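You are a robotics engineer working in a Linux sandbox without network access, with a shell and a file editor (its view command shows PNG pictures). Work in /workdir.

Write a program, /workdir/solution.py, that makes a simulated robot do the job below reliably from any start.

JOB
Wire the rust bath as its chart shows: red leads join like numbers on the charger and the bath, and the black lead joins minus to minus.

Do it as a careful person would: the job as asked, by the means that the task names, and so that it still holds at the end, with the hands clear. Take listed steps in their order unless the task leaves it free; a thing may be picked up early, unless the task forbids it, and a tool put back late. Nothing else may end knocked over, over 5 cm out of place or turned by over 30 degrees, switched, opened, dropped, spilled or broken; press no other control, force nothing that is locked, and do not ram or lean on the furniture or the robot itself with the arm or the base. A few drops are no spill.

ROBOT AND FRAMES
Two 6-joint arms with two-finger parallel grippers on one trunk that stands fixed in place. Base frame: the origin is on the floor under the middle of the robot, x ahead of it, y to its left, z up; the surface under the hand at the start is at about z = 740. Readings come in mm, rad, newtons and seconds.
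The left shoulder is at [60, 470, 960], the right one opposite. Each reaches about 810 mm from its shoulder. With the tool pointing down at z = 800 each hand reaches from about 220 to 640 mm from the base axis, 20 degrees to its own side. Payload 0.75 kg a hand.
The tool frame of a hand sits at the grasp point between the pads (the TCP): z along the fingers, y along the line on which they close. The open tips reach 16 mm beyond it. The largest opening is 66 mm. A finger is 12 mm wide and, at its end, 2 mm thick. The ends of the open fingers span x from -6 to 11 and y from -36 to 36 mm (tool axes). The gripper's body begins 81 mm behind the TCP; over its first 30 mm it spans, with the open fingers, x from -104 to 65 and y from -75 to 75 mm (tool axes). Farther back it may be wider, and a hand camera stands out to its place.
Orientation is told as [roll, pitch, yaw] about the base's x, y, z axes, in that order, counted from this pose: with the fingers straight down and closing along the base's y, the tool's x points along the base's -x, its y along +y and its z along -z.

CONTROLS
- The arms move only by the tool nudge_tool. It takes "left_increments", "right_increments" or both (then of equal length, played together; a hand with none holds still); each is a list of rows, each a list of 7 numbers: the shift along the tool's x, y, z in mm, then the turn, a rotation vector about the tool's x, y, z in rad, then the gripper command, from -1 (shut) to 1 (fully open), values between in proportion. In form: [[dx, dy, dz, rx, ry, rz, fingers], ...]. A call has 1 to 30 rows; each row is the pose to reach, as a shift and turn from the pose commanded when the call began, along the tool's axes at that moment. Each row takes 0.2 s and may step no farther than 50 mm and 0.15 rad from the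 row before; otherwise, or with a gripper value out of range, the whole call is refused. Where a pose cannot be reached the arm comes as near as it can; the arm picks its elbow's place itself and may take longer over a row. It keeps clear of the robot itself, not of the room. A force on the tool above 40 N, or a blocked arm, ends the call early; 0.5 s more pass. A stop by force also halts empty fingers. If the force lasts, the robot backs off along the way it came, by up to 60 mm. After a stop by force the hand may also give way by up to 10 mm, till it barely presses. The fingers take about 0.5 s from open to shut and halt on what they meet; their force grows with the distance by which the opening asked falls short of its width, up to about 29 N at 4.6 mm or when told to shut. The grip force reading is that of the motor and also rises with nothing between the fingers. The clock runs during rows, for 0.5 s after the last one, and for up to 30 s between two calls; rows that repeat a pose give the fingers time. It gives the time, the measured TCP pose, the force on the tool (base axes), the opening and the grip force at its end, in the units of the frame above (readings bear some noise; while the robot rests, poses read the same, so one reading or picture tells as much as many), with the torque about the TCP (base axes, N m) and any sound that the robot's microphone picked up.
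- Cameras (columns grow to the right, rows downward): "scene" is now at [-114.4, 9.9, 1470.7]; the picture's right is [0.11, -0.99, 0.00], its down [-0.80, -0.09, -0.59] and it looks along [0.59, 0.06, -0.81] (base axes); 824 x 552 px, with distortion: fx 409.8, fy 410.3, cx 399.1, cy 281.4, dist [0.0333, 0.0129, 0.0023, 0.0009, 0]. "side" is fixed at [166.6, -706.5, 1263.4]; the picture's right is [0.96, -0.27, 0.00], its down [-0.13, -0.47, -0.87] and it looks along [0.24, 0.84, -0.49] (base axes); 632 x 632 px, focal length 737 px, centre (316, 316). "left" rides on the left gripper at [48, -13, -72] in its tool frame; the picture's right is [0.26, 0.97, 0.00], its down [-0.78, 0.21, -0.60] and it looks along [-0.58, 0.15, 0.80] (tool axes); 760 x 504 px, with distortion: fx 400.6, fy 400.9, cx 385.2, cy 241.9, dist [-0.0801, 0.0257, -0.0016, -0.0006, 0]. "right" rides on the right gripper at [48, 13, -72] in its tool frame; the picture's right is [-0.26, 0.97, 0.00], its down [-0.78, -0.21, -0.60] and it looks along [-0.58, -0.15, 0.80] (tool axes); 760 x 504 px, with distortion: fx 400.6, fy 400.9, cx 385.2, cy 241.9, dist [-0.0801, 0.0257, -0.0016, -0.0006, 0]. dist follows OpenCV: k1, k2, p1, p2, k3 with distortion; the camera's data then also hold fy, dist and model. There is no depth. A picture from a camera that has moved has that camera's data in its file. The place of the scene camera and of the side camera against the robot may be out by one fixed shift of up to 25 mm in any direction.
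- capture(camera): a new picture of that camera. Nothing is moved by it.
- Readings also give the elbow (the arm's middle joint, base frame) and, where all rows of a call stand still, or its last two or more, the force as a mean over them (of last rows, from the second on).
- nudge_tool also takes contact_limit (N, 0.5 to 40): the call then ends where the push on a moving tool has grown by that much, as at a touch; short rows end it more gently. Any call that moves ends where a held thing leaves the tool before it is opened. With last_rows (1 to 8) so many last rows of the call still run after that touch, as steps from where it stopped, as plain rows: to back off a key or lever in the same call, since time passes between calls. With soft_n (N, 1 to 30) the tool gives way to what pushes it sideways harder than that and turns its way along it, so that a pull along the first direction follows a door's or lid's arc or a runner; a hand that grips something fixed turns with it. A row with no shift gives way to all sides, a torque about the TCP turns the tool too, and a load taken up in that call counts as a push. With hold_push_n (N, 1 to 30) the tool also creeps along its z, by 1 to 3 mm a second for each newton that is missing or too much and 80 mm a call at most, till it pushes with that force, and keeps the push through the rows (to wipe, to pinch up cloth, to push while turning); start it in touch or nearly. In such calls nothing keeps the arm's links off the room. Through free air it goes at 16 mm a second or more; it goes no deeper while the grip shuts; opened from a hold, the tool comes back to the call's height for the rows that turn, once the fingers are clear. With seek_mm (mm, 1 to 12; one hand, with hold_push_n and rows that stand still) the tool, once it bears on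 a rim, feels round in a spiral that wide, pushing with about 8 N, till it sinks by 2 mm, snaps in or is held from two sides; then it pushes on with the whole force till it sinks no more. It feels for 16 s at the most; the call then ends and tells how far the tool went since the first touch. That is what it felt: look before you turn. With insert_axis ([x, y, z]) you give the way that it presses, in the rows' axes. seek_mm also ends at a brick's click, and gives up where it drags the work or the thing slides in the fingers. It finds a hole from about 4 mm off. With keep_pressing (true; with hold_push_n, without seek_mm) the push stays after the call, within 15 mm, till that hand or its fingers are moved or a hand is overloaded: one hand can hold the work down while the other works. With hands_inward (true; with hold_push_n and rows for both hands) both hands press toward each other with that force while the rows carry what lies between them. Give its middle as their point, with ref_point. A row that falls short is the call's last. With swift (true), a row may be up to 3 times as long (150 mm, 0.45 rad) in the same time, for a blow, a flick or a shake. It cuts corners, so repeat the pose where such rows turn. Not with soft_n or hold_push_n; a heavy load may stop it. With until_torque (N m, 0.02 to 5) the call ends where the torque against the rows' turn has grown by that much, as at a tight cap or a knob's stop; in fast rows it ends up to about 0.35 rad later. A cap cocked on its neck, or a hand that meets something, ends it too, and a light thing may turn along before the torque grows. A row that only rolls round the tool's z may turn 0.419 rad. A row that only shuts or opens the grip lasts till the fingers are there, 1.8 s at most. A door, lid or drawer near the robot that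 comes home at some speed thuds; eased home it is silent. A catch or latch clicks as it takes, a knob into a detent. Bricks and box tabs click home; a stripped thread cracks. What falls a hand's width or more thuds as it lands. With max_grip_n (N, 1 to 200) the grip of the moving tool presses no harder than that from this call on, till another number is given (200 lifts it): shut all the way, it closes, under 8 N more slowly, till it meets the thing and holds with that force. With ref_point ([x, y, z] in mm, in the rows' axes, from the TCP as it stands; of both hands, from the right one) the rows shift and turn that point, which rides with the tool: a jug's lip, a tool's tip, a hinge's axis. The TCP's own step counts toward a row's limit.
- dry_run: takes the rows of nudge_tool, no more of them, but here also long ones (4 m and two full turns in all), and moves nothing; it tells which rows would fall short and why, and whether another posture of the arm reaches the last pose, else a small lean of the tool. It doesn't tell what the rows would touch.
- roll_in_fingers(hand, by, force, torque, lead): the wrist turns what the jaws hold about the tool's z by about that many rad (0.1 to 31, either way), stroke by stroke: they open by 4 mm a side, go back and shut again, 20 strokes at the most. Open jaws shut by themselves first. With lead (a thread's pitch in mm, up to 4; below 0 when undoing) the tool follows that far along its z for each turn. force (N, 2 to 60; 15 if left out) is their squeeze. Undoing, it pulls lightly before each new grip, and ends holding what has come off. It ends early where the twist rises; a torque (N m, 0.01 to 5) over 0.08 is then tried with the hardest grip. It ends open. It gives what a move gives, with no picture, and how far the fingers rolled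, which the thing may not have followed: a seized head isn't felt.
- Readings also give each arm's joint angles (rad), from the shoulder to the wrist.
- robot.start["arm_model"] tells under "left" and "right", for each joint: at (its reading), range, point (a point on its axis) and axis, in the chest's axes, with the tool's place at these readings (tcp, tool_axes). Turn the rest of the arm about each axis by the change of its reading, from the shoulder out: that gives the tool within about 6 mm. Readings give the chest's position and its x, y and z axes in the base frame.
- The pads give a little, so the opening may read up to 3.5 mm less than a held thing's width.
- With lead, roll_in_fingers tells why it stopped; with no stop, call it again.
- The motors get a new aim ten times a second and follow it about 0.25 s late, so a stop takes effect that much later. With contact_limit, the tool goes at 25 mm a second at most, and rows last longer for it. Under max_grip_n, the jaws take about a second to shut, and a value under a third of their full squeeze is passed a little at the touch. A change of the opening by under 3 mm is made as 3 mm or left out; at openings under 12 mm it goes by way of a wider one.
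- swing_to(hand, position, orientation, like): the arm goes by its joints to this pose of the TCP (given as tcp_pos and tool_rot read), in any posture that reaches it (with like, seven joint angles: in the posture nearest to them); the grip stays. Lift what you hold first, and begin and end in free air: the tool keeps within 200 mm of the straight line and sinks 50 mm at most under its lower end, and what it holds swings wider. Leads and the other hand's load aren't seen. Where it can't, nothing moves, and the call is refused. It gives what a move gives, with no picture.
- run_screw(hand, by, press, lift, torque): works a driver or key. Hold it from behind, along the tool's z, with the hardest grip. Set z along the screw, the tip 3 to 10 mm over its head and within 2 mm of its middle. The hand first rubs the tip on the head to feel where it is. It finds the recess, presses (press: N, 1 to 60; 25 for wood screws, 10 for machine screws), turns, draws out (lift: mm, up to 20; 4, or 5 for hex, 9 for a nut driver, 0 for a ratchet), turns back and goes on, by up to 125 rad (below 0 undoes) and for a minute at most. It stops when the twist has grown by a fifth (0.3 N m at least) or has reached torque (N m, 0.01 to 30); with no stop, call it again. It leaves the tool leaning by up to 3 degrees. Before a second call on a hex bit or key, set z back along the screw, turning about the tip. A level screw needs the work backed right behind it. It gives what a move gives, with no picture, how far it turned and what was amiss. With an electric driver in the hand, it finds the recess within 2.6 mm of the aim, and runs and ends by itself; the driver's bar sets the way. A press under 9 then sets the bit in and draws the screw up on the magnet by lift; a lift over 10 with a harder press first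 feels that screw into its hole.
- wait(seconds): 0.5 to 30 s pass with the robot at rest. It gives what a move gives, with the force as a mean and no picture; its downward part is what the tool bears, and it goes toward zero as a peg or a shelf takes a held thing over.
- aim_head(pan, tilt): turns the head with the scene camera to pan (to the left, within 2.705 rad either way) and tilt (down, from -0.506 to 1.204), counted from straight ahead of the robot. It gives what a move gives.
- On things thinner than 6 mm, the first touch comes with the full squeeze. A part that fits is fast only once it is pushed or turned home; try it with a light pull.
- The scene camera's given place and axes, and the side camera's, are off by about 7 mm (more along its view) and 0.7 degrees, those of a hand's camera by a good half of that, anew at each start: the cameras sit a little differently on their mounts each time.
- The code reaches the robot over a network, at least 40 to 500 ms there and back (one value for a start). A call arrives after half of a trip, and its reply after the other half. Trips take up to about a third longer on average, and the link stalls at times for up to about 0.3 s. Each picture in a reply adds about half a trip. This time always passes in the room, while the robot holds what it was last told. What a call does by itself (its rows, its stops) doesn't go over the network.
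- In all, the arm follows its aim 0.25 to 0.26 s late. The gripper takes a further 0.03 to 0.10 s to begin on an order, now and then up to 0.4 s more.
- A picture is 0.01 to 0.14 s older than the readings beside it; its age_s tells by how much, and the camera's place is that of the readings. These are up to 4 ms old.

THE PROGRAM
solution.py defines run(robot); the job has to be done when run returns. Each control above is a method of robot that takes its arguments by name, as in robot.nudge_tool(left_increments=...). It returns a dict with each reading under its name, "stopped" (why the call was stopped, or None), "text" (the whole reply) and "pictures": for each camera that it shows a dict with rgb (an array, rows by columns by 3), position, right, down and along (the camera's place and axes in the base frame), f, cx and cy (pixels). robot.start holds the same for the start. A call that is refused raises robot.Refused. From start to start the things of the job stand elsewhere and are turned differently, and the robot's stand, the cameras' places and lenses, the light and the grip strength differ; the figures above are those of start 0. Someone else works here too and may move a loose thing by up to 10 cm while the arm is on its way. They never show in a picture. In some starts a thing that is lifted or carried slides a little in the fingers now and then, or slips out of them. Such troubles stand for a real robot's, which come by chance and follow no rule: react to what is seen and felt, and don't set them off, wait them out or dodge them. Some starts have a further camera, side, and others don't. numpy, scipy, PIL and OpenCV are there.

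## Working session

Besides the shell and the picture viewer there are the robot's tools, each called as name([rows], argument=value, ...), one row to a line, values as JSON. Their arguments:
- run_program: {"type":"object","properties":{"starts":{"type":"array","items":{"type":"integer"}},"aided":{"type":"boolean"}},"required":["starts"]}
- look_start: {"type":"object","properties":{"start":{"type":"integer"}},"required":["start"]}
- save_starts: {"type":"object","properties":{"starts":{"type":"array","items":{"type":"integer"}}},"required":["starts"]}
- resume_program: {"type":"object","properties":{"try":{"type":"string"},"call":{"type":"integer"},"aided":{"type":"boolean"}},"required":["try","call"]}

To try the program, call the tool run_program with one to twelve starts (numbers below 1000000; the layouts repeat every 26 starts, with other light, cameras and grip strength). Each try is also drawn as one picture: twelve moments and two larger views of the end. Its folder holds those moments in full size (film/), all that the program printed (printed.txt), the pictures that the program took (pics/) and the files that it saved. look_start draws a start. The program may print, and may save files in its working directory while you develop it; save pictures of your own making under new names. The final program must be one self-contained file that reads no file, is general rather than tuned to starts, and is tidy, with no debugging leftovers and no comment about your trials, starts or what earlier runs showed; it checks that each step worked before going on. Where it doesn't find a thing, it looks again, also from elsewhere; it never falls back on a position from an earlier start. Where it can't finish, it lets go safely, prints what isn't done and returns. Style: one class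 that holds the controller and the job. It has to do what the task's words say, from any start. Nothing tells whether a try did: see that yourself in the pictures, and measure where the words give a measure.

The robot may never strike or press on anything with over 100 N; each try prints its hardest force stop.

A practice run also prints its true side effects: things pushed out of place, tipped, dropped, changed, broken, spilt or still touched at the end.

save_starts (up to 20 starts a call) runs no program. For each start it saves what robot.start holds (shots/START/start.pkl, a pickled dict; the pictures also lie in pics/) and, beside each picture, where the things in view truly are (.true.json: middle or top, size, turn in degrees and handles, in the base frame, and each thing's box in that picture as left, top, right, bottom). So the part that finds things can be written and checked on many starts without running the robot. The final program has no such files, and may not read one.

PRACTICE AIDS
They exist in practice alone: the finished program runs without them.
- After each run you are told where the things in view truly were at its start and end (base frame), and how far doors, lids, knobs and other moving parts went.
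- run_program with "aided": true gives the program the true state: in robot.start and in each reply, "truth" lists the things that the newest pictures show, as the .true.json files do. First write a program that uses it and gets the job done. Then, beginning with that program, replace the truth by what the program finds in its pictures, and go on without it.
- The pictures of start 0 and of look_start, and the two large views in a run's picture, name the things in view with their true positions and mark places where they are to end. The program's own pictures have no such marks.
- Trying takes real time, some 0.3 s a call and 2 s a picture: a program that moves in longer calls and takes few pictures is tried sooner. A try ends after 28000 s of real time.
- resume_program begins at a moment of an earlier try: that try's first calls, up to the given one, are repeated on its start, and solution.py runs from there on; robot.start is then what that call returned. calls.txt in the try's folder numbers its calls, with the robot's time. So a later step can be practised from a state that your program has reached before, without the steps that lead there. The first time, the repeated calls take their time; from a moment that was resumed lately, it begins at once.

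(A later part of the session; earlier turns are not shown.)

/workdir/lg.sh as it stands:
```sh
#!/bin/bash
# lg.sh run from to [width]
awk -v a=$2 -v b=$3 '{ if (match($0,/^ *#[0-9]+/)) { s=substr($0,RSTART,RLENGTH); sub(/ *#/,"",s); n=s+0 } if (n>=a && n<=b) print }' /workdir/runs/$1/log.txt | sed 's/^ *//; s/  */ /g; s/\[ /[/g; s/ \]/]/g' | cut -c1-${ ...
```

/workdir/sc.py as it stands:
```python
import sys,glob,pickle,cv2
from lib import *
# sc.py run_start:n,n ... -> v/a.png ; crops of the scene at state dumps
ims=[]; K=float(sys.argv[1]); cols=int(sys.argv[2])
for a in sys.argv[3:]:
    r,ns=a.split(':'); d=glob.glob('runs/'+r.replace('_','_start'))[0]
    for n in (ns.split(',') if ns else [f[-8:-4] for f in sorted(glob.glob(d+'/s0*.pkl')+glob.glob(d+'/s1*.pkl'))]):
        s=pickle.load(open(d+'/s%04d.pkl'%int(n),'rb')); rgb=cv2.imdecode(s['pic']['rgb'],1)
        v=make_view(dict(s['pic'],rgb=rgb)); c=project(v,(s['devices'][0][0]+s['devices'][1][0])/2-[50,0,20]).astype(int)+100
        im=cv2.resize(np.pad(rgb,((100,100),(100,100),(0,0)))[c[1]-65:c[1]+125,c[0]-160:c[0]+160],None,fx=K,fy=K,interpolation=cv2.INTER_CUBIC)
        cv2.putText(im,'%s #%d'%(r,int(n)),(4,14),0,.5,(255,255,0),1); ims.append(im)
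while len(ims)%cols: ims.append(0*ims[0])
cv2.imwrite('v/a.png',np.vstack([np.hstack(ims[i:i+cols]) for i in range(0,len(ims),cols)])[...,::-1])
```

run_program(starts=[85,93,79,94,98,81,84,87,100,78,90,95])

```text
start 85: the program ran to its end; ended at 1514 s after 1109 calls; force stops 0; side effects: none; picture: runs/051_start85/film.png
truly, at the start (base frame, mm): red lead middle [302.0, 92.0, 743.0]; red banana plug middle [298.0, 361.0, 747.0], turned 180.0 degrees; red banana plug middle [306.0, -177.0, 747.0], turned 179.0 degrees; red lead middle [336.0, 75.0, 743.0]; red banana plug middle [336.0, 344.0, 747.0], turned -180.0 degrees; red banana plug middle [336.0, -194.0, 747.0], turned 180.0 degrees; red lead middle [402.0, 77.0, 743.0]; red banana plug middle [402.0, 346.0, 747.0], turned -180.0 degrees; red banana plug middle [402.0, -192.0, 747.0], turned 180.0 degrees; red lead middle [476.0, 120.0, 743.0]; red banana plug middle [493.0, 388.0, 748.0], turned 111.0 degrees; red banana plug middle [459.0, -148.0, 747.0], turned 175.0 degrees; black lead middle [368.0, 67.0, 743.0]; black banana plug middle [367.0, 336.0, 747.0], turned 179.0 degrees; black banana plug middle [369.0, -202.0, 747.0], turned 178.0 degrees; grey rust bath middle [571.0, -24.0, 793.0], turned -90.0 degrees
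truly, at the end (base frame, mm): red lead middle [629.0, 174.0, 841.0]; red banana plug middle [518.0, 296.0, 831.0], turned 12.0 degrees; red banana plug middle [625.0, 62.0, 857.0], turned 126.0 degrees; red lead middle [600.0, 168.0, 846.0]; red banana plug middle [522.0, 258.0, 831.0], turned 24.0 degrees; red banana plug middle [535.0, 62.0, 857.0], turned 179.0 degrees; red lead middle [616.0, 34.0, 872.0]; red banana plug middle [527.0, 220.0, 832.0], turned 0.0 degrees; red banana plug middle [625.0, -111.0, 857.0], turned 107.0 degrees; red lead middle [556.0, 61.0, 905.0]; red banana plug middle [531.0, 183.0, 831.0], turned -172.0 degrees; red banana plug middle [535.0, -110.0, 857.0], turned -157.0 degrees; black lead middle [620.0, 63.0, 846.0]; black banana plug middle [536.0, 145.0, 831.0], turned 10.0 degrees; black banana plug middle [550.0, -24.0, 857.0], turned 162.0 degrees; blue charger middle [544.0, 222.0, 780.0], turned -83.0 degrees
all five leads are plugged in mishaps 3

start 93: the program ran to its end; ended at 1145 s after 809 calls; force stops 0; side effects: none; picture: runs/051_start93/film.png
truly, at the start (base frame, mm): red lead middle [235.0, 9.0, 743.0]; red banana plug middle [244.0, 278.0, 747.0], turned 177.0 degrees; red banana plug middle [227.0, -260.0, 747.0], turned 176.0 degrees; red lead middle [282.0, 30.0, 743.0]; red banana plug middle [284.0, 299.0, 747.0], turned 178.0 degrees; red banana plug middle [279.0, -239.0, 747.0], turned 178.0 degrees; red lead middle [352.0, 27.0, 743.0]; red banana plug middle [352.0, 296.0, 747.0], turned -180.0 degrees; red banana plug middle [352.0, -242.0, 747.0], turned 180.0 degrees; red lead middle [404.0, 64.0, 743.0]; red banana plug middle [454.0, 320.0, 748.0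], turned -6.0 degrees; red banana plug middle [394.0, -214.0, 748.0], turned 174.0 degrees; black lead middle [320.0, 15.0, 743.0]; black banana plug middle [321.0, 284.0, 747.0], turned 179.0 degrees; black banana plug middle [320.0, -254.0, 747.0], turned 178.0 degrees; blue charger middle [482.0, 168.0, 780.0], turned -85.0 degrees
truly, at the end (base frame, mm): red lead middle [570.0, 117.0, 843.0]; red banana plug middle [458.0, 242.0, 831.0], turned 15.0 degrees; red banana plug middle [561.0, 11.0, 857.0], turned 97.0 degrees; red lead middle [542.0, 101.0, 851.0]; red banana plug middle [461.0, 204.0, 831.0], turned 20.0 degrees; red banana plug middle [471.0, 8.0, 857.0], turned 167.0 degrees; red lead middle [574.0, 5.0, 896.0]; red banana plug middle [465.0, 166.0, 831.0], turned 15.0 degrees; red banana plug middle [567.0, -161.0, 857.0], turned 93.0 degrees; red lead middle [427.0, -31.0, 822.0]; red banana plug middle [468.0, 128.0, 831.0], turned 3.0 degrees; red banana plug middle [477.0, -163.0, 857.0], turned -85.0 degrees; black lead middle [554.0, -27.0, 858.0]; black banana plug middle [471.0, 91.0, 831.0], turned 10.0 degrees; black banana plug middle [489.0, -77.0, 857.0], turned 127.0 degrees; grooved sheave middle [515.0, -615.0, 748.0], turned -90.0 degrees
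all five leads are plugged in mishaps 0

start 79: the program ran to its end; ended at 1259 s after 973 calls; force stops 0; side effects: none; picture: runs/051_start79/film.png
truly, at the start (base frame, mm): red lead middle [280.0, 95.0, 743.0]; red banana plug middle [287.0, 364.0, 747.0], turned 177.0 degrees; red banana plug middle [273.0, -174.0, 747.0], turned 177.0 degrees; red lead middle [335.0, 100.0, 743.0]; red banana plug middle [333.0, 369.0, 747.0], turned 179.0 degrees; red banana plug middle [337.0, -169.0, 747.0], turned 179.0 degrees; red lead middle [402.0, 127.0, 743.0]; red banana plug middle [402.0, 396.0, 747.0], turned -180.0 degrees; red banana plug middle [402.0, -142.0, 747.0], turned 180.0 degrees; red lead middle [442.0, 128.0, 743.0]; red banana plug middle [443.0, 397.0, 747.0], turned 178.0 degrees; red banana plug middle [441.0, -141.0, 747.0], turned 178.0 degrees; black lead middle [369.0, 130.0, 743.0]; black banana plug middle [369.0, 399.0, 747.0], turned -180.0 degrees; black banana plug middle [369.0, -139.0, 747.0], turned 180.0 degrees; grey rust bath middle [556.0, 21.0, 793.0], turned -92.0 degrees
truly, at the end (base frame, mm): red lead middle [635.0, 221.0, 843.0]; red banana plug middle [530.0, 348.0, 831.0], turned 14.0 degrees; red banana plug middle [613.0, 105.0, 857.0], turned 135.0 degrees; red lead middle [607.0, 200.0, 846.0]; red banana plug middle [537.0, 311.0, 831.0], turned 24.0 degrees; red banana plug middle [523.0, 108.0, 857.0], turned 125.0 degrees; red lead middle [612.0, 85.0, 886.0]; red banana plug middle [543.0, 273.0, 831.0], turned 44.0 degrees; red banana plug middle [605.0, -67.0, 857.0], turned 176.0 degrees; red lead middle [585.0, 55.0, 883.0]; red banana plug middle [550.0, 236.0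, 831.0], turned -14.0 degrees; red banana plug middle [515.0, -64.0, 857.0], turned 112.0 degrees; black lead middle [592.0, 56.0, 861.0]; black banana plug middle [558.0, 199.0, 831.0], turned 15.0 degrees; black banana plug middle [534.0, 22.0, 857.0], turned 119.0 degrees; blue charger middle [560.0, 276.0, 780.0], turned -79.0 degrees
all five leads are plugged in mishaps 0

start 94: the program ran to its end; ended at 1209 s after 912 calls; force stops 0; side effects: none; picture: runs/051_start94/film.png
truly, at the start (base frame, mm): red lead middle [291.0, 129.0, 743.0]; red banana plug middle [304.0, 398.0, 747.0], turned 176.0 degrees; red banana plug middle [278.0, -140.0, 747.0], turned 175.0 degrees; red lead middle [336.0, 125.0, 743.0]; red banana plug middle [336.0, 394.0, 747.0], turned -180.0 degrees; red banana plug middle [336.0, -144.0, 747.0], turned 180.0 degrees; red lead middle [402.0, 127.0, 743.0]; red banana plug middle [402.0, 396.0, 747.0], turned -180.0 degrees; red banana plug middle [402.0, -142.0, 747.0], turned 180.0 degrees; red lead middle [447.0, 147.0, 743.0]; red banana plug middle [448.0, 416.0, 747.0], turned 178.0 degrees; red banana plug middle [445.0, -122.0, 747.0], turned 178.0 degrees; black lead middle [369.0, 130.0, 743.0]; black banana plug middle [369.0, 399.0, 747.0], turned -180.0 degrees; black banana plug middle [369.0, -139.0, 747.0], turned 180.0 degrees; grey rust bath middle [563.0, 18.0, 793.0], turned -90.0 degrees
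truly, at the end (base frame, mm): red lead middle [620.0, 211.0, 838.0]; red banana plug middle [514.0, 340.0, 831.0], turned 18.0 degrees; red banana plug middle [615.0, 103.0, 858.0], turned 115.0 degrees; red lead middle [595.0, 202.0, 846.0]; red banana plug middle [517.0, 302.0, 831.0], turned 25.0 degrees; red banana plug middle [525.0, 103.0, 857.0], turned 147.0 degrees; red lead middle [601.0, 88.0, 881.0]; red banana plug middle [521.0, 264.0, 831.0], turned 21.0 degrees; red banana plug middle [614.0, -69.0, 858.0], turned 157.0 degrees; red lead middle [583.0, 60.0, 879.0]; red banana plug middle [524.0, 226.0, 831.0], turned 3.0 degrees; red banana plug middle [524.0, -69.0, 857.0], turned -159.0 degrees; black lead middle [611.0, 100.0, 850.0]; black banana plug middle [528.0, 188.0, 831.0], turned 11.0 degrees; black banana plug middle [540.0, 17.0, 857.0], turned 132.0 degrees; blue charger middle [538.0, 266.0, 780.0], turned -85.0 degrees
all five leads are plugged in mishaps 1

start 98: the program ran to its end; ended at 1173 s after 837 calls; force stops 0; side effects: none; picture: runs/051_start98/film.png
truly, at the start (base frame, mm): red lead middle [275.0, 155.0, 743.0]; red banana plug middle [269.0, 424.0, 747.0], turned 180.0 degrees; red banana plug middle [281.0, -114.0, 747.0], turned 179.0 degrees; red lead middle [326.0, 141.0, 743.0]; red banana plug middle [323.0, 410.0, 747.0], turned 179.0 degrees; red banana plug middle [329.0, -128.0, 747.0], turned 179.0 degrees; red lead middle [462.0, 123.0, 743.0]; red banana plug middle [472.0, 397.0, 747.0], turned 167.0 degrees; red banana plug middle [494.0, -141.0, 747.0], turned 180.0 degrees; red lead middle [420.0, 124.0, 743.0]; red banana plug middle [416.0, 393.0, 747.0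], turned -180.0 degrees; red banana plug middle [425.0, -145.0, 747.0], turned 179.0 degrees; black lead middle [363.0, 105.0, 743.0]; black banana plug middle [365.0, 374.0, 747.0], turned 178.0 degrees; black banana plug middle [362.0, -164.0, 747.0], turned 178.0 degrees; grey rust bath middle [551.0, 28.0, 793.0], turned -93.0 degrees
truly, at the end (base frame, mm): red lead middle [641.0, 219.0, 841.0]; red banana plug middle [562.0, 350.0, 831.0], turned 22.0 degrees; red banana plug middle [609.0, 109.0, 857.0], turned 127.0 degrees; red lead middle [622.0, 216.0, 854.0]; red banana plug middle [560.0, 312.0, 831.0], turned 23.0 degrees; red banana plug middle [519.0, 115.0, 857.0], turned 174.0 degrees; red lead middle [503.0, 83.0, 861.0]; red banana plug middle [556.0, 236.0, 831.0], turned -20.0 degrees; red banana plug middle [507.0, -57.0, 857.0], turned 176.0 degrees; red lead middle [632.0, 104.0, 867.0]; red banana plug middle [558.0, 274.0, 832.0], turned 21.0 degrees; red banana plug middle [597.0, -63.0, 857.0], turned 162.0 degrees; black lead middle [558.0, 98.0, 837.0]; black banana plug middle [554.0, 198.0, 831.0], turned -1.0 degrees; black banana plug middle [528.0, 28.0, 857.0], turned -45.0 degrees; grooved sheave middle [565.0, -515.0, 748.0], turned -90.0 degrees
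all five leads are plugged in mishaps 0

start 81: the program ran to its end; ended at 2015 s after 1171 calls; force stops 0; side effects: none; picture: runs/051_start81/film.png
truly, at the start (base frame, mm): red lead middle [286.0, 76.0, 743.0]; red banana plug middle [300.0, 344.0, 747.0], turned 176.0 degrees; red banana plug middle [272.0, -193.0, 747.0], turned 175.0 degrees; red lead middle [336.0, 75.0, 743.0]; red banana plug middle [336.0, 344.0, 747.0], turned -180.0 degrees; red banana plug middle [336.0, -194.0, 747.0], turned 180.0 degrees; red lead middle [402.0, 77.0, 743.0]; red banana plug middle [402.0, 346.0, 747.0], turned -180.0 degrees; red banana plug middle [402.0, -192.0, 747.0], turned 180.0 degrees; red lead middle [435.0, 85.0, 743.0]; red banana plug middle [435.0, 354.0, 747.0], turned -180.0 degrees; red banana plug middle [435.0, -184.0, 747.0], turned 180.0 degrees; black lead middle [369.0, 80.0, 743.0]; black banana plug middle [369.0, 349.0, 747.0], turned -180.0 degrees; black banana plug middle [369.0, -189.0, 747.0], turned 180.0 degrees; grey rust bath middle [545.0, -32.0, 793.0], turned -90.0 degrees
truly, at the end (base frame, mm): red lead middle [598.0, 165.0, 849.0]; red banana plug middle [510.0, 294.0, 832.0], turned 12.0 degrees; red banana plug middle [596.0, 52.0, 857.0], turned 148.0 degrees; red lead middle [594.0, 143.0, 858.0]; red banana plug middle [510.0, 256.0, 831.0], turned 18.0 degrees; red banana plug middle [506.0, 53.0, 857.0], turned 152.0 degrees; red lead middle [603.0, 50.0, 865.0]; red banana plug middle [510.0, 218.0, 831.0], turned 1.0 degrees; red banana plug middle [594.0, -120.0, 857.0], turned 136.0 degrees; red lead middle [568.0, 10.0, 882.0]; red banana plug middle [511.0, 180.0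, 831.0], turned 0.0 degrees; red banana plug middle [504.0, -119.0, 857.0], turned 134.0 degrees; black lead middle [512.0, 2.0, 841.0]; black banana plug middle [511.0, 142.0, 831.0], turned 42.0 degrees; black banana plug middle [502.0, 18.0, 812.0], turned -97.0 degrees; blue charger middle [527.0, 218.0, 780.0], turned -90.0 degrees
not wired: minus of the bath is empty mishaps 14

start 84: the program ran to its end; ended at 111 s after 80 calls; force stops 0; side effects: none; picture: runs/051_start84/film.png
truly, at the start (base frame, mm): red lead middle [238.0, -7.0, 743.0]; red banana plug middle [240.0, 262.0, 747.0], turned 178.0 degrees; red banana plug middle [236.0, -276.0, 747.0], turned 178.0 degrees; red lead middle [280.0, -34.0, 743.0]; red banana plug middle [274.0, 235.0, 747.0], turned 180.0 degrees; red banana plug middle [286.0, -303.0, 747.0], turned 179.0 degrees; red lead middle [352.0, -23.0, 743.0]; red banana plug middle [352.0, 246.0, 747.0], turned -180.0 degrees; red banana plug middle [352.0, -292.0, 747.0], turned 180.0 degrees; red lead middle [422.0, -28.0, 743.0]; red banana plug middle [431.0, 241.0, 747.0], turned 177.0 degrees; red banana plug middle [413.0, -297.0, 747.0], turned 176.0 degrees; black lead middle [319.0, -20.0, 743.0]; black banana plug middle [319.0, 249.0, 747.0], turned -180.0 degrees; black banana plug middle [319.0, -289.0, 747.0], turned 180.0 degrees; grey rust bath middle [541.0, -120.0, 793.0], turned -92.0 degrees
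truly, at the end (base frame, mm): red lead middle [428.0, 30.0, 799.0]; red banana plug middle [517.0, 196.0, 831.0], turned 24.0 degrees; red banana plug middle [282.0, -171.0, 748.0], turned 156.0 degrees; red lead middle [282.0, -34.0, 743.0]; red banana plug middle [274.0, 235.0, 748.0], turned -178.0 degrees; red banana plug middle [286.0, -303.0, 747.0], turned -179.0 degrees; red lead middle [352.0, -23.0, 743.0]; red banana plug middle [352.0, 246.0, 747.0], turned -180.0 degrees; red banana plug middle [352.0, -292.0, 747.0], turned 180.0 degrees; red lead middle [422.0, -28.0, 743.0]; red banana plug middle [431.0, 241.0, 747.0], turned 177.0 degrees; red banana plug middle [413.0, -297.0, 747.0], turned 176.0 degrees; black lead middle [319.0, -20.0, 743.0]; black banana plug middle [319.0, 249.0, 747.0], turned -180.0 degrees; black banana plug middle [319.0, -289.0, 747.0], turned -180.0 degrees; grey rust bath middle [541.0, -120.0, 793.0], turned -92.0 degrees
solution.py:211: RuntimeWarning: invalid value encountered in sqrt
  out = side * across * np.sqrt(1 - lean ** 2) - away * lean
solution.py:100: RuntimeWarning: invalid value encountered in cast
  i, j = y.astype(int), x.astype(int)
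      ~~~~~~^^^^^^^^^^^^^^^^^^^^^^^^^^^^^^^^^^^^^^^^^^^^^^^^^^
  File "solution.py", line 102, in sample
    return ((stack[layer, i, j] * (1 - x) + stack[layer, i, j + 1] * x) * (1 - y)
             ~~~~~^^^^^^^^^^^^^
IndexError: index -9223372036854775808 is out of bounds for axis 1 with size 504

start 87: the program ran to its end; ended at 1150 s after 851 calls; force stops 0; side effects: none; picture: runs/051_start87/film.png
truly, at the start (base frame, mm): red lead middle [295.0, 57.0, 743.0]; red banana plug middle [303.0, 326.0, 747.0], turned 177.0 degrees; red banana plug middle [288.0, -212.0, 747.0], turned 176.0 degrees; red lead middle [331.0, 30.0, 743.0]; red banana plug middle [337.0, 299.0, 747.0], turned 178.0 degrees; red banana plug middle [326.0, -239.0, 747.0], turned 177.0 degrees; red lead middle [402.0, 27.0, 743.0]; red banana plug middle [402.0, 296.0, 747.0], turned -180.0 degrees; red banana plug middle [402.0, -242.0, 747.0], turned 180.0 degrees; red lead middle [435.0, 35.0, 743.0]; red banana plug middle [435.0, 304.0, 747.0], turned -180.0 degrees; red banana plug middle [435.0, -234.0, 747.0], turned 180.0 degrees; black lead middle [367.0, 31.0, 743.0]; black banana plug middle [370.0, 300.0, 747.0], turned 178.0 degrees; black banana plug middle [364.0, -238.0, 747.0], turned 177.0 degrees; grey rust bath middle [556.0, -71.0, 793.0], turned -91.0 degrees
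truly, at the end (base frame, mm): red lead middle [606.0, 123.0, 836.0]; red banana plug middle [508.0, 244.0, 832.0], turned 5.0 degrees; red banana plug middle [609.0, 13.0, 857.0], turned 152.0 degrees; red lead middle [597.0, 109.0, 858.0]; red banana plug middle [508.0, 206.0, 831.0], turned 19.0 degrees; red banana plug middle [519.0, 14.0, 857.0], turned 166.0 degrees; red lead middle [614.0, 7.0, 889.0]; red banana plug middle [508.0, 168.0, 831.0], turned -1.0 degrees; red banana plug middle [607.0, -159.0, 857.0], turned 115.0 degrees; red lead middle [586.0, -8.0, 886.0]; red banana plug middle [508.0, 130.0, 831.0], turned 4.0 degrees; red banana plug middle [516.0, -158.0, 857.0], turned -155.0 degrees; black lead middle [595.0, -19.0, 865.0]; black banana plug middle [508.0, 92.0, 831.0], turned 2.0 degrees; black banana plug middle [533.0, -72.0, 857.0], turned 135.0 degrees; grooved sheave middle [565.0, -615.0, 748.0], turned -90.0 degrees
all five leads are plugged in mishaps 0

start 100: the program ran to its end; ended at 1316 s after 1010 calls; force stops 0; side effects: none; picture: runs/051_start100/film.png
truly, at the start (base frame, mm): red lead middle [298.0, -24.0, 743.0]; red banana plug middle [300.0, 245.0, 747.0], turned 178.0 degrees; red banana plug middle [297.0, -293.0, 747.0], turned 178.0 degrees; red lead middle [336.0, -25.0, 743.0]; red banana plug middle [336.0, 244.0, 747.0], turned -180.0 degrees; red banana plug middle [336.0, -294.0, 747.0], turned 180.0 degrees; red lead middle [402.0, -23.0, 743.0]; red banana plug middle [402.0, 246.0, 747.0], turned -180.0 degrees; red banana plug middle [402.0, -292.0, 747.0], turned 180.0 degrees; red lead middle [435.0, -15.0, 743.0]; red banana plug middle [435.0, 254.0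, 747.0], turned -180.0 degrees; red banana plug middle [435.0, -284.0, 747.0], turned 180.0 degrees; black lead middle [369.0, -20.0, 743.0]; black banana plug middle [369.0, 249.0, 747.0], turned -180.0 degrees; black banana plug middle [369.0, -289.0, 747.0], turned 180.0 degrees; grey rust bath middle [545.0, -132.0, 793.0], turned -90.0 degrees
truly, at the end (base frame, mm): red lead middle [617.0, 77.0, 838.0]; red banana plug middle [516.0, 191.0, 831.0], turned 28.0 degrees; red banana plug middle [598.0, -48.0, 857.0], turned 161.0 degrees; red lead middle [600.0, 35.0, 859.0]; red banana plug middle [528.0, 155.0, 831.0], turned 33.0 degrees; red banana plug middle [508.0, -47.0, 857.0], turned 155.0 degrees; red lead middle [626.0, -53.0, 875.0]; red banana plug middle [541.0, 119.0, 831.0], turned 29.0 degrees; red banana plug middle [596.0, -220.0, 857.0], turned 81.0 degrees; red lead middle [598.0, -81.0, 880.0]; red banana plug middle [553.0, 84.0, 831.0], turned 20.0 degrees; red banana plug middle [505.0, -220.0, 857.0], turned 114.0 degrees; black lead middle [597.0, -93.0, 867.0]; black banana plug middle [566.0, 48.0, 831.0], turned -16.0 degrees; black banana plug middle [522.0, -133.0, 857.0], turned 109.0 degrees; grooved sheave middle [565.0, -665.0, 748.0], turned -90.0 degrees
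all five leads are plugged in mishaps 0

start 78: the program ran to its end; ended at 1100 s after 737 calls; force stops 0; side effects: none; picture: runs/051_start78/film.png
truly, at the start (base frame, mm): red lead middle [229.0, 30.0, 743.0]; red banana plug middle [233.0, 299.0, 747.0], turned 178.0 degrees; red banana plug middle [225.0, -239.0, 747.0], turned 177.0 degrees; red lead middle [272.0, 58.0, 743.0]; red banana plug middle [269.0, 327.0, 747.0], turned 179.0 degrees; red banana plug middle [276.0, -211.0, 747.0], turned 179.0 degrees; red lead middle [352.0, 27.0, 743.0]; red banana plug middle [352.0, 296.0, 747.0], turned -180.0 degrees; red banana plug middle [352.0, -242.0, 747.0], turned 180.0 degrees; red lead middle [417.0, 65.0, 743.0]; red banana plug middle [427.0, 333.0, 747.0], turned 176.0 degrees; red banana plug middle [406.0, -204.0, 747.0], turned 176.0 degrees; black lead middle [319.0, 6.0, 743.0]; black banana plug middle [316.0, 275.0, 747.0], turned 179.0 degrees; black banana plug middle [322.0, -263.0, 747.0], turned 179.0 degrees; grey rust bath middle [516.0, -92.0, 793.0], turned -90.0 degrees
truly, at the end (base frame, mm): red lead middle [599.0, 115.0, 846.0]; red banana plug middle [498.0, 243.0, 831.0], turned 37.0 degrees; red banana plug middle [571.0, -7.0, 857.0], turned 139.0 degrees; red lead middle [558.0, 110.0, 850.0]; red banana plug middle [501.0, 205.0, 831.0], turned -63.0 degrees; red banana plug middle [480.0, -6.0, 857.0], turned -49.0 degrees; red lead middle [587.0, -12.0, 895.0]; red banana plug middle [504.0, 167.0, 831.0], turned 14.0 degrees; red banana plug middle [570.0, -179.0, 857.0], turned 69.0 degrees; red lead middle [551.0, -37.0, 899.0]; red banana plug middle [507.0, 129.0,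 831.0], turned -175.0 degrees; red banana plug middle [480.0, -179.0, 857.0], turned -5.0 degrees; black lead middle [564.0, -43.0, 861.0]; black banana plug middle [510.0, 91.0, 831.0], turned 4.0 degrees; black banana plug middle [495.0, -92.0, 857.0], turned 156.0 degrees; grooved sheave middle [515.0, -615.0, 748.0], turned -90.0 degrees
all five leads are plugged in mishaps 0

start 90: the program ran to its end; ended at 1034 s after 724 calls; force stops 0; side effects: none; picture: runs/051_start90/film.png
truly, at the start (base frame, mm): red lead middle [238.0, -18.0, 743.0]; red banana plug middle [238.0, 251.0, 747.0], turned 179.0 degrees; red banana plug middle [239.0, -287.0, 747.0], turned 178.0 degrees; red lead middle [286.0, -25.0, 743.0]; red banana plug middle [286.0, 244.0, 747.0], turned -180.0 degrees; red banana plug middle [286.0, -294.0, 747.0], turned 180.0 degrees; red lead middle [352.0, -23.0, 743.0]; red banana plug middle [352.0, 246.0, 747.0], turned -180.0 degrees; red banana plug middle [352.0, -292.0, 747.0], turned 180.0 degrees; red lead middle [409.0, -22.0, 743.0]; red banana plug middle [389.0, 246.0, 747.0], turned -177.0 degrees; red banana plug middle [429.0, -290.0, 747.0], turned -178.0 degrees; black lead middle [319.0, -20.0, 743.0]; black banana plug middle [319.0, 249.0, 747.0], turned -180.0 degrees; black banana plug middle [319.0, -289.0, 747.0], turned 180.0 degrees; grey rust bath middle [528.0, -122.0, 793.0], turned -89.0 degrees
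truly, at the end (base frame, mm): red lead middle [589.0, 73.0, 836.0]; red banana plug middle [492.0, 197.0, 832.0], turned 4.0 degrees; red banana plug middle [580.0, -36.0, 857.0], turned 128.0 degrees; red lead middle [565.0, 62.0, 845.0]; red banana plug middle [491.0, 159.0, 831.0], turned 18.0 degrees; red banana plug middle [490.0, -37.0, 857.0], turned 179.0 degrees; red lead middle [580.0, -52.0, 896.0]; red banana plug middle [489.0, 121.0, 831.0], turned -3.0 degrees; red banana plug middle [583.0, -208.0, 857.0], turned 99.0 degrees; red lead middle [552.0, -79.0, 882.0]; red banana plug middle [488.0, 83.0, 831.0], turned -24.0 degrees; red banana plug middle [493.0, -209.0, 858.0], turned -177.0 degrees; black lead middle [581.0, -37.0, 849.0]; black banana plug middle [487.0, 45.0, 831.0], turned 2.0 degrees; black banana plug middle [506.0, -123.0, 857.0], turned 150.0 degrees; grooved sheave middle [515.0, -665.0, 748.0], turned -90.0 degrees
all five leads are plugged in mishaps 0

start 95: the program ran to its end; ended at 16 s after 7 calls; force stops 0; side effects: none; picture: runs/051_start95/film.png
truly, at the start (base frame, mm): red lead middle [323.0, 68.0, 743.0]; red banana plug middle [320.0, 337.0, 747.0], turned 179.0 degrees; red banana plug middle [326.0, -201.0, 747.0], turned 179.0 degrees; red lead middle [386.0, 66.0, 743.0]; red banana plug middle [385.0, 335.0, 747.0], turned 179.0 degrees; red banana plug middle [386.0, -203.0, 747.0], turned 178.0 degrees; red lead middle [452.0, 77.0, 743.0]; red banana plug middle [452.0, 346.0, 747.0], turned -180.0 degrees; red banana plug middle [452.0, -192.0, 747.0], turned 180.0 degrees; red lead middle [508.0, 50.0, 743.0]; red banana plug middle [485.0, 318.0, 747.0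], turned -176.0 degrees; red banana plug middle [532.0, -218.0, 747.0], turned -177.0 degrees; black lead middle [419.0, 80.0, 743.0]; black banana plug middle [419.0, 349.0, 747.0], turned -180.0 degrees; black banana plug middle [419.0, -189.0, 747.0], turned 180.0 degrees; blue charger middle [585.0, 226.0, 780.0], turned -88.0 degrees
truly, at the end (base frame, mm): red lead middle [323.0, 68.0, 743.0]; red banana plug middle [320.0, 337.0, 747.0], turned 179.0 degrees; red banana plug middle [326.0, -201.0, 747.0], turned 179.0 degrees; red lead middle [386.0, 66.0, 743.0]; red banana plug middle [385.0, 335.0, 747.0], turned 179.0 degrees; red banana plug middle [386.0, -203.0, 747.0], turned 178.0 degrees; red lead middle [452.0, 77.0, 743.0]; red banana plug middle [452.0, 346.0, 747.0], turned -180.0 degrees; red banana plug middle [452.0, -192.0, 747.0], turned 180.0 degrees; red lead middle [508.0, 50.0, 743.0]; red banana plug middle [485.0, 318.0, 747.0], turned -176.0 degrees; red banana plug middle [532.0, -218.0, 747.0], turned -177.0 degrees; black lead middle [419.0, 80.0, 743.0]; black banana plug middle [419.0, 349.0, 747.0], turned -180.0 degrees; black banana plug middle [419.0, -189.0, 747.0], turned 180.0 degrees; blue charger middle [585.0, 226.0, 780.0], turned -88.0 degrees
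solution.py:211: RuntimeWarning: invalid value encountered in sqrt
  out = side * across * np.sqrt(1 - lean ** 2) - away * lean
solution.py:100: RuntimeWarning: invalid value encountered in cast
  i, j = y.astype(int), x.astype(int)
      ~~~~~~^^^^^^^^^^^^^^^^^^^^^^^^^^^^^^^^^^^^^^^^^^^^^^^^^^
  File "solution.py", line 102, in sample
    return ((stack[layer, i, j] * (1 - x) + stack[layer, i, j + 1] * x) * (1 - y)
             ~~~~~^^^^^^^^^^^^^
IndexError: index -9223372036854775808 is out of bounds for axis 1 with size 504
```

```bash
cd /workdir
cp ctl.py ctl_v11.py; tail -22 runs/051_start95/log.txt | cut -c1-160; python3 ev.py 051_start81 40; python3 ev.py 051_start85 40;  python3 ev.py 051_start94 40
```

```text
  File "solution.py", line 301, in lying_plugs
    plugs.append(fit_resting(view, spot + shifts[best].mean(0), axes[best].mean(0), colour, lift))
                 ~~~~~~~~~~~^^^^^^^^^^^^^^^^^^^^^^^^^^^^^^^^^^^^^^^^^^^^^^^^^^^^^^^^^^^^^^^^^^^^^
  File "solution.py", line 268, in fit_resting
    tilted = [fit_lying(view, p + rise * sight, unit(flat(axis) + tilt * UP), colour, lift)
              ~~~~~~~~~^^^^^^^^^^^^^^^^^^^^^^^^^^^^^^^^^^^^^^^^^^^^^^^^^^^^^^^^^^^^^^^^^^^^
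  File "solution.py", line 257, in fit_lying
    fit = fit_outline(view, lambda x: plug_outline(view.p, *pose(x), colour), [4, 4, lift, .15, 0.02 * lift + 0.02], [max(2., 1.3 / grain), 2, 2, 2])
  File "solution.py", line 142, in fit_outline
    found, normal, trust = find_edges(view, outline, reach)
                           ~~~~~~~~~~^^^^^^^^^^^^^^^^^^^^^^
  File "solution.py", line 114, in find_edges
    profile = sum(sample(view.edge, layer[:, None], line + k * t[:, None]) for k in (-1, 0, 1)) / 3
              ~~~^^^^^^^^^^^^^^^^^^^^^^^^^^^^^^^^^^^^^^^^^^^^^^^^^^^^^^^^^^^^^^^^^^^^^^^^^^^^^^
  File "solution.py", line 114, in <genexpr>
    profile = sum(sample(view.edge, layer[:, None], line + k * t[:, None]) for k in (-1, 0, 1)) / 3
                  ~~~~~~^^^^^^^^^^^^^^^^^^^^^^^^^^^^^^^^^^^^^^^^^^^^^^^^^^
  File "solution.py", line 102, in sample
    return ((stack[layer, i, j] * (1 - x) + stack[layer, i, j + 1] * x) * (1 - y)
             ~~~~~^^^^^^^^^^^^^
IndexError: index -9223372036854775808 is out of bounds for axis 1 with size 504

== runs/051_start81
#4 charger 1: TlR[296 326] Ic1#22 p SNAP
#63 bath 1: TlR[322 -50] Ib1#101 p SNAP
#150 charger 2: TlR[332 325] Ic2#169 p p SNAP
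#220 bath 2: TrR[346 -137] Ib2#252 p SNAP
#297 charger minus: TlK[394 147] Icminus#324 p p SNAP
#378 bath minus: rake !!#378 the plug is out of the hands' reach
#379 bath minus: search !!#421 a plug is nowhere to be seen
#423 bath minus: picklK[570 113] !!#426 the plug is not where it was
#429 bath minus: search !!#477 a plug is nowhere to be seen
#479 bath minus: picklK[569 112] !!#482 the plug is not where it was
#484 bath minus: search !!#532 a plug is nowhere to be seen
#534 bath minus: search !!#582 a plug is nowhere to be seen
#584 bath minus: rake !!#584 the plug is out of the hands' reach
#585 bath minus: search !!#627 a plug is nowhere to be seen
#629 bath minus: search !!#671 a plug is nowhere to be seen
#673 bath minus: search !!#715 a plug is nowhere to be seen
#717 bath minus: search !!#759 a plug is nowhere to be seen
#761 bath minus: search !!#803 a plug is nowhere to be seen
#805 bath minus: rake !!#805 the plug is out of the hands' reach
#806 charger 3: TlR[402 319] Ic3#837 p SNAP
#877 bath 3: TrR[389 -150] Ib3#909 p SNAP
#951 charger 4: picklR[428 333] lay
#986 charger 4: TlR[347 309] Ic4#1020 p SNAP
#1058 bath 4: pickrR[414 -175] lay
#1091 bath 4: TrR[355 -168] Ib4#1129 p SNAP not wired: minus of the bath is empty
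== runs/051_start85
#4 charger 1: TlR[288 333] Ic1#23 p shove SNAP
#74 bath 1: TlR[340 -98] Ib1#90 p p SNAP
#145 charger 2: TlR[323 319] Ic2#183 p p SNAP
#238 bath 2: pickrR[402 -26] lay
#279 bath 2: TlR[327 -28] Ib2#320 p SNAP
#363 charger minus: TlK[358 309] Icminus#378 p shove SNAP
#429 bath minus: TrK[365 -225] Ibminus#465 p p SNAP
#516 charger 3: TlR[394 319] Ic3#547 p p pull_out p p pull_out sweep p SNAP
#703 bath 3: TrR[409 -190] Ib3#735 !!#741 the plug does not sit well in the fingers put_back lay
#758 bath 3: TrR[389 -122] Ib3#797 p SNAP
#838 charger 4: TlR[483 363] !!#871 the left arm was stopped: stopped in row 1 (l put_back pull_out !!#872 the plug slipped out of the fingers
#876 charger 4: TlR[383 322] Ic4#924 !!#927 the plug does not sit well in the fingers put_back lay
#945 charger 4: TlR[291 264] Ic4#962 sweep p p SNAP
#1035 bath 4: TrR[416 -28] Ib4#1067 p SNAP all five leads are plugged in
== runs/051_start94
#4 charger 1: TlR[315 390] Ic1#23 p p pull_out p shove SNAP
#109 bath 1: TlR[325 -25] Ib1#129 p SNAP
#173 charger 2: TlR[348 386] Ic2#191 p SNAP
#228 bath 2: TlR[370 -65] !!#245 the plug does not take its place in the finge put_back pull_out lay
#269 bath 2: TlR[346 -3] Ib2#310 p shove SNAP
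#366 charger minus: TlK[381 394] Icminus#403 p SNAP
#441 bath minus: TrK[361 -153] Ibminus#475 p p pull_out sweep p SNAP
#580 charger 3: TlR[414 388] Ic3#617 p shove SNAP
#673 bath 3: TrR[406 -131] Ib3#706 p SNAP
#755 charger 4: TlR[461 409] Ic4#795 p SNAP
#832 bath 4: TrR[453 -140] Ib4#866 p SNAP all five leads are plugged in
```

```bash
cd /workdir && python3 sc.py 2.4 2 051_81:63,150,220,297,378,806; grep -n '= stands' runs/051_start81/log.txt | head -8 | cut -c1-260
```

```text
9: = stands  loose ['plugR[ 264. -188.]', 'plugK[ 357. -185.]', 'plugR[ 325. -190.]', 'plugR[ 389. -188.]', 'plugK[363. 329.]', 'plugR[395. 326.]', 'plugR[ 421. -181.]', 'plugR[296. 326.]', 'plugR[332. 325.]', 'plugR[428. 334.]']
127: = stands c1 loose ['plugR[322. -50.]', 'plugK[ 357. -185.]', 'plugR[ 325. -190.]', 'plugR[ 389. -188.]', 'plugK[363. 329.]', 'plugR[395. 326.]', 'plugR[ 420. -181.]', 'plugR[332. 325.]', 'plugR[428. 334.]']
281: = stands c1 b1 loose ['plugK[ 357. -185.]', 'plugR[ 330. -180.]', 'plugR[ 389. -188.]', 'plugK[363. 329.]', 'plugR[395. 326.]', 'plugR[ 421. -181.]', 'plugR[332. 325.]', 'plugR[428. 334.]']
420: = stands c1 c2 b1 loose ['plugK[ 357. -185.]', 'plugR[ 346. -137.]', 'plugR[ 389. -188.]', 'plugK[363. 329.]', 'plugR[395. 326.]', 'plugR[ 420. -181.]', 'plugR[428. 333.]']
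558: = stands c1 c2 b1 b2 loose ['plugK[ 357. -185.]?', 'plugR[ 389. -188.]', 'plugK[394. 147.]', 'plugR[402. 319.]', 'plugR[ 420. -181.]', 'plugR[428. 334.]']
709: = stands c1 c2 cminus b1 b2 loose ['plugK[ 533. -162.]', 'plugR[ 389. -188.]', 'plugR[402. 319.]', 'plugR[ 420. -181.]', 'plugR[428. 334.]']
726: = stands c1 c2 cminus b1 b2 loose ['plugK[ 533. -162.]?', 'plugR[ 388. -188.]', 'plugR[401. 319.]', 'plugR[ 421. -181.]', 'plugR[428. 333.]']
810: = stands c1 c2 cminus b1 b2 loose ['plugK[570. 113.]', 'plugR[ 389. -188.]', 'plugR[401. 319.]', 'plugR[ 421. -181.]', 'plugR[428. 333.]']
```

View /workdir/v/a.png

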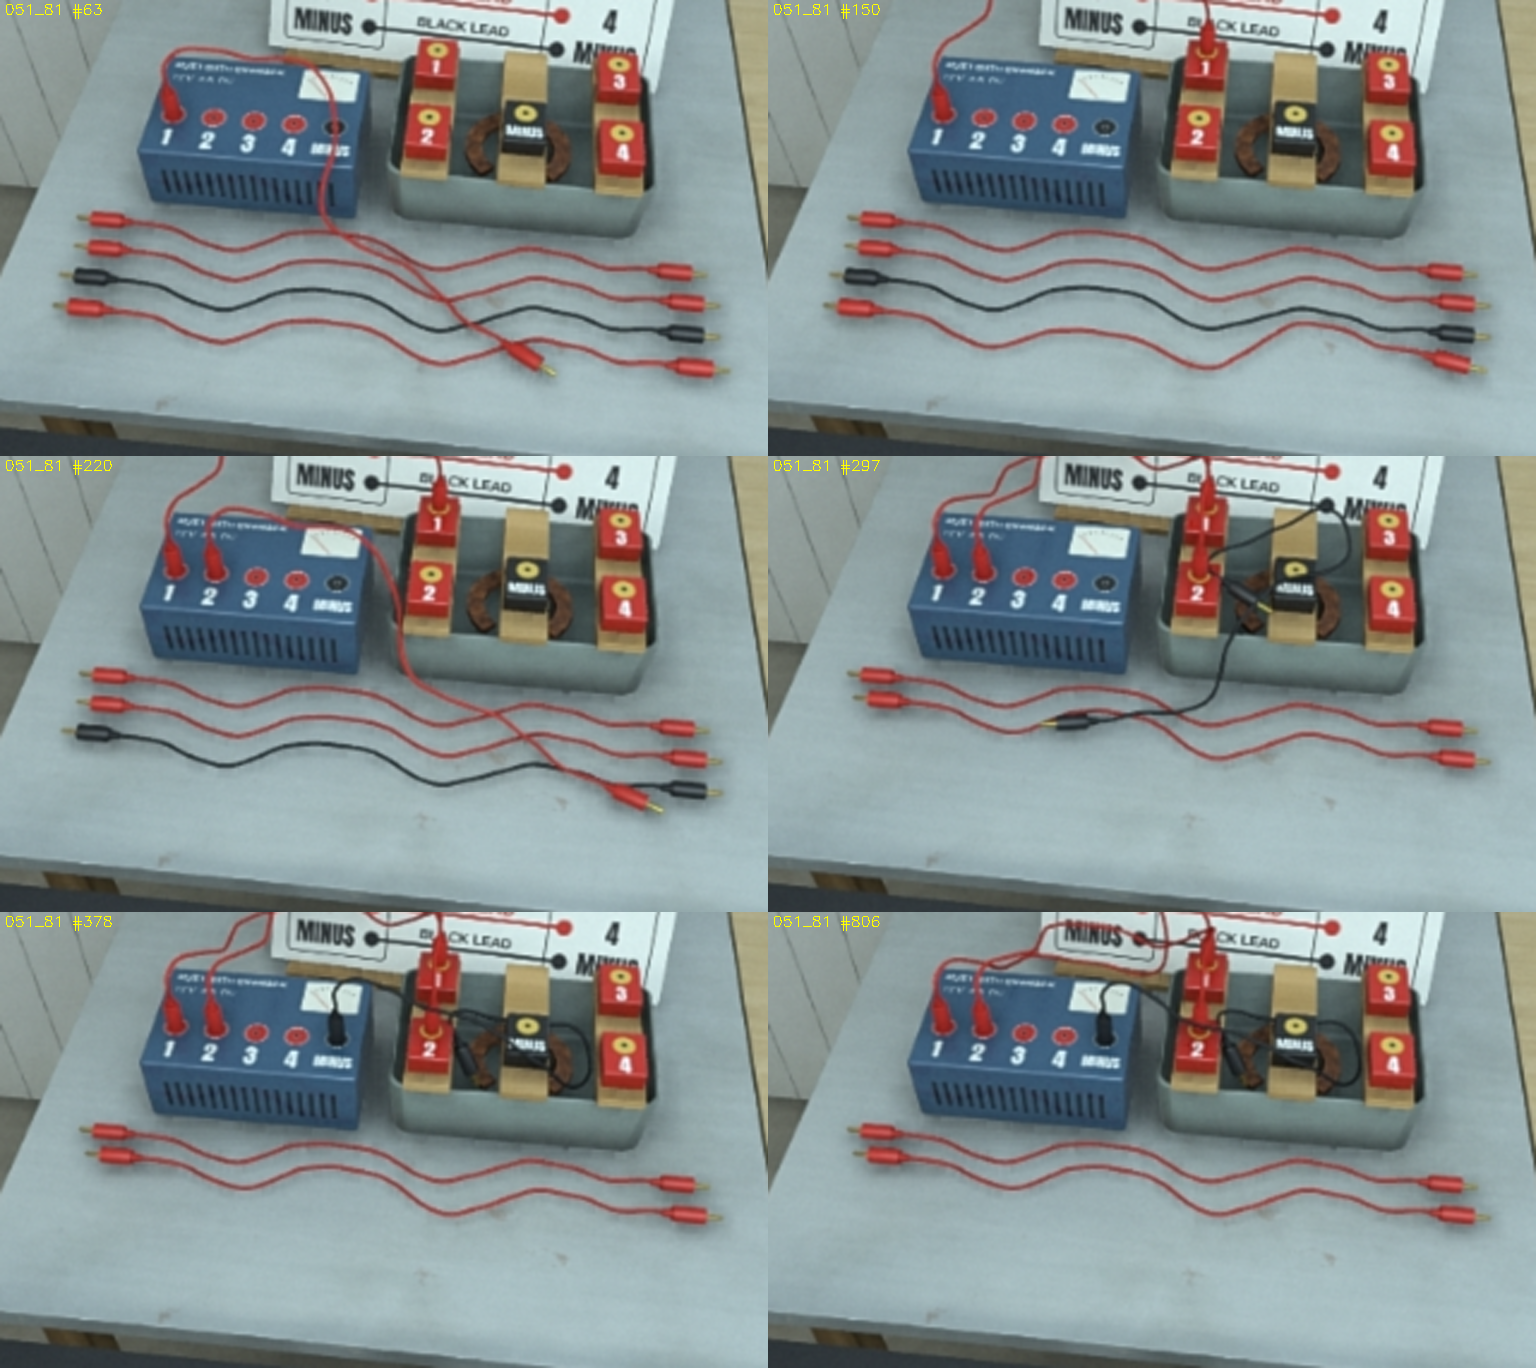

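```bash
cd /workdir && ./lg.sh 051_start81 220 268 150 | grep -v '^dev' | head -110; ls runs/051_start81/o2[2-7]*.jpg
```

```text
#220 pic scene 
plugs R[346 -137 747]98/100 K[357 -185 747]71/89 R[420 -181 747]72/84 R[389 -188 748]62/86 K[363 329 747]58/81 R[395 326 747]60/78 R[428 333 748]53/69
plugs R[502 242 827]39/65 R[502 279 827]40/65
= stands c1 c2 b1 loose ['plugK[357. -185.]', 'plugR[346. -137.]', 'plugR[389. -188.]', 'plugK[363. 329.]', 'plugR[395. 326.]', 'plugR[420. -181.]', '
advance bath 2
choose_plug bath 2
= plugR[346. -137.]
take right plugR[346. -137.] True
#221 t341 r 11 m[346.4 -140.4 905.] -> [347.7 -146.8 905.1] F [-4. -3. 0.] w 66.0 
#222 t343 r 6 c[358. -136.5 845.] -> [359.8 -132.9 846.6] F [1. 1. 2.] w 66.0 
spot right plugR[346. -137.]
#223 pic right 
plugs R[445 -185 748]100/100 R[363 -142 744]92/95 R[411 -194 748]57/91 K[561 131 748]30/41 K[452 274 747]15/47
= plugR[363. -142.]
#224 t347 r 6 c[362.9 -141. 791.5] -> [363.3 -140.9 791.2] F [1. 2. 2.] w 31.0 
#225 pic right 
plugs R[360 -138 745]100/94
#226 t349 r 3 c[360.1 -137.4 769.6] -> [360.2 -137.4 768.4] F [1. 0. 2.] w 31.0 
#227 pic right 
plugs R[359 -137 746]100/91
close_on right plugR[359. -137.] 0 (1.57,0,False) True
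lower right [358.9 -136.2 753.] R[69. 0. 0.] 6
#228 t351 r 2 c[358.9 -136.1 763.] -> [359.2 -136.8 763.7] F [2. 0. 1.] w 31.0 
#229 t352 r 2 c[358.9 -136.1 760.5] -> [359.6 -135.9 760.9] F [2. 1. 2.] w 31.0 
#230 t354 r 2 c[358.9 -136.1 758.] -> [359. -136.2 758.5] F [-2. -3. 3.] w 31.0 
#231 t355 r 2 c[358.9 -136.1 755.5] -> [359.3 -135.8 758.1] F [-3. -4. 6.] w 31.0 
= 5.06
#232 t356 r 2 c[359.3 -135.8 758.1] -> [359.9 -135.1 758.2] F [-3. -6. 5.] w 31.0 
#233 t357 r 2 c[358.9 -136.1 771.4] -> [356.7 -137.3 765.5] F [2. 3. -2.] w 31.0 
#234 t358 r 2 c[358.9 -136.1 765.4] -> [358.5 -136.5 766.1] F [2. 2. -1.] w 31.0 
#235 t360 r 2 c[358.9 -136.1 762.4] -> [360.9 -135.8 766.3] F [1. -0. 1.] w 31.0 
#236 t361 r 2 c[358.9 -136.1 759.4] -> [359.6 -135.1 760.9] F [-0. 0. 2.] w 31.0 
#237 t363 r 3 -> [359.5 -134.9 759.4] F [2. 2. 3.] w 14.0 {'max_grip_n': 200.0} 
= True
#238 t364 r 4 m[364.8 -120.9 844.4] -> [360.1 -128.4 824.1] F [-0. -1. -2.] w 13.9 
#239 pic right 
held False 0.77 0.76 [1.9 0.2 13.8] slant 93.5
held True 0.81 0.76 [1.6 -0.1 14.6] slant 91.3
mount [(array([-0.2, 2.8, 3.7]), np.float64(0.92)), (array([-3.6, -0.2, 6.]), np.float64(0.97))] offset [array([19.2, 19.4, 0.]), array([12.9, 0.1, -0
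trim bath 2
#240 t368 r 12 m[332.8 -52.6 821.7] -> [337. -46.6 843.9] F [0. -0. 1.] w 13.9 
#241 t370 r 6 c[346.2 -67.4 781.7] -> [346.6 -65.4 783.4] F [0. 3. 2.] w 14.6 
#242 t372 r 3 -> [346.6 -67.2 779.7] F [0. 2. 1.] w 16.2 {'max_grip_n': 5.0} 
lower right [346.2 -67.4 751.7] R[132. 0. 45.] 11
#243 t373 r 2 c[346.2 -67.4 766.7] -> [347.7 -67.7 770.1] F [-2. -7. 3.] w 16.1 
#244 t374 r 2 c[346.2 -67.4 764.2] -> [347. -66.8 764.] F [-2. -7. 4.] w 16.0 
#245 t376 r 2 c[346.2 -67.4 761.7] -> [346.5 -66.1 762.4] F [-0. -1. 3.] w 16.0 
#246 t377 r 2 c[346.2 -67.4 759.2] -> [346.3 -66.2 761.9] F [0. -1. 4.] w 16.0 
= 10.16
#247 t378 r 3 c[346.3 -66.2 761.9] F9 -> [346.1 -65.9 760.7] F [-0. -8. 13.] w 15.8 
#248 t380 r 2 c[346.3 -66.2 760.7] F9 -> [346.3 -65.8 760.6] F [-3. -7. 15.] w 15.8 
#249 t381 r 2 c[346.3 -65.8 760.6] -> [346.3 -65.7 760.8] F [-1. -2. 9.] w 15.8 
#250 t382 r 3 -> [346.9 -65.6 761.1] F [-1. -2. 7.] w 13.9 {'max_grip_n': 200.0} 
#251 t384 r 3 m[346.9 -65.6 831.1] -> [344.2 -69.1 807.2] F [2. 6. -3.] w 13.9 
#252 pic right 
held False 0.62 0.41 [1.4 -0.3 14.5] slant 60.0
held True 0.95 0.82 [1.9 -0.2 11.2] slant 59.8
insert bath 2
face bath 2
approach bath 2 0.39
#253 t389 r 20 m[409. 4.3 954.1] -> [409.1 2.6 951.6] F [6. -5. -2.] w 14.2 
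hoist bath 2 0.39
#254 t392 r 7 m[506.4 -54.6 1158.2] -> [501.2 -58.2 1151.2] F [0. 2. -3.] w 14.0 
#255 t394 r 6 m[515.4 53.1 1003.2] -> [522. 50.8 1034.6] F [-3. -6. -1.] w 13.8 
#256 t396 r 6 m[449. 4.3 964.1] -> [446.6 9.4 950.2] F [-3. -3. -2.] w 13.8 
sight right bath 2 110
#257 pic right 
held False 0.87 0.76 [2.1 -0.3 11.2] slant 59.8
= True
#258 t398 r 4 m[473.7 28.1 921.] -> [477.8 25.5 923.7] F [3. 6. -0.] w 13.8 
#259 t400 r 3 c[473.7 28.1 921.] -> [473.9 29.2 927.7] F [4. 6. -0.] w 13.8 
sight right bath 2 18 30
#260 pic right 
held False 0.85 0.75 [2.1 -0.3 11.2] slant 59.8
= True
#261 t402 r 3 m[484.6 42.1 899.5] -> [486.2 42.5 931.] F [1. 2. 1.] w 13.8 
#262 t403 r 4 c[484.6 42.1 899.5] -> [483.6 43. 898.4] F [-2. -5. 2.] w 13.8 
sight right bath 2 6 15
#263 pic right 
held False 0.88 0.82 [2.1 -0.3 11.3] slant 59.8
= True
= 0.39
touch bath 2 0.39
#264 t405 r 3 c[501.4 55.3 897.4] -> [500.1 54.8 895.8] F [-4. -5. 1.] w 13.8 
lower right [501.4 55.3 888.4] R[24. -4. -60.] 2
#265 t407 r 2 c[501.4 55.3 894.4] -> [502.1 56.3 894.9] F [-4. -5. 1.] w 13.8 
#266 t408 r 2 c[501.4 55.3 891.9] -> [502.6 55.9 894.7] F [1. 2. 1.] w 13.8 
#267 t409 r 2 c[501.4 55.3 889.4] -> [502.3 56. 888.6] F [0. 0. 2.] w 13.8 
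#268 t411 r 3 c[501.4 55.3 886.9] -> [502.3 56.5 888.8] F [0. 1. -0.] w 13.8 
runs/051_start81/o220.jpg
runs/051_start81/o223.jpg
runs/051_start81/o225.jpg
runs/051_start81/o227.jpg
runs/051_start81/o239.jpg
runs/051_start81/o252.jpg
runs/051_start81/o257.jpg
runs/051_start81/o260.jpg
runs/051_start81/o263.jpg
runs/051_start81/o272.jpg
```

```bash
cd /workdir && python3 - <<'EOF'
import cv2,numpy as np
ims=[]
for n in (227,239,252,257,260,272):
    im=cv2.imread('runs/051_start81/o%03d.jpg'%n); cv2.putText(im,str(n),(4,20),0,.7,(0,255,255),2); ims.append(im)
cv2.imwrite('v/b.png',np.vstack([np.hstack(ims[i:i+2]) for i in (0,2,4)]))
EOF
```

```text
(no output)
```

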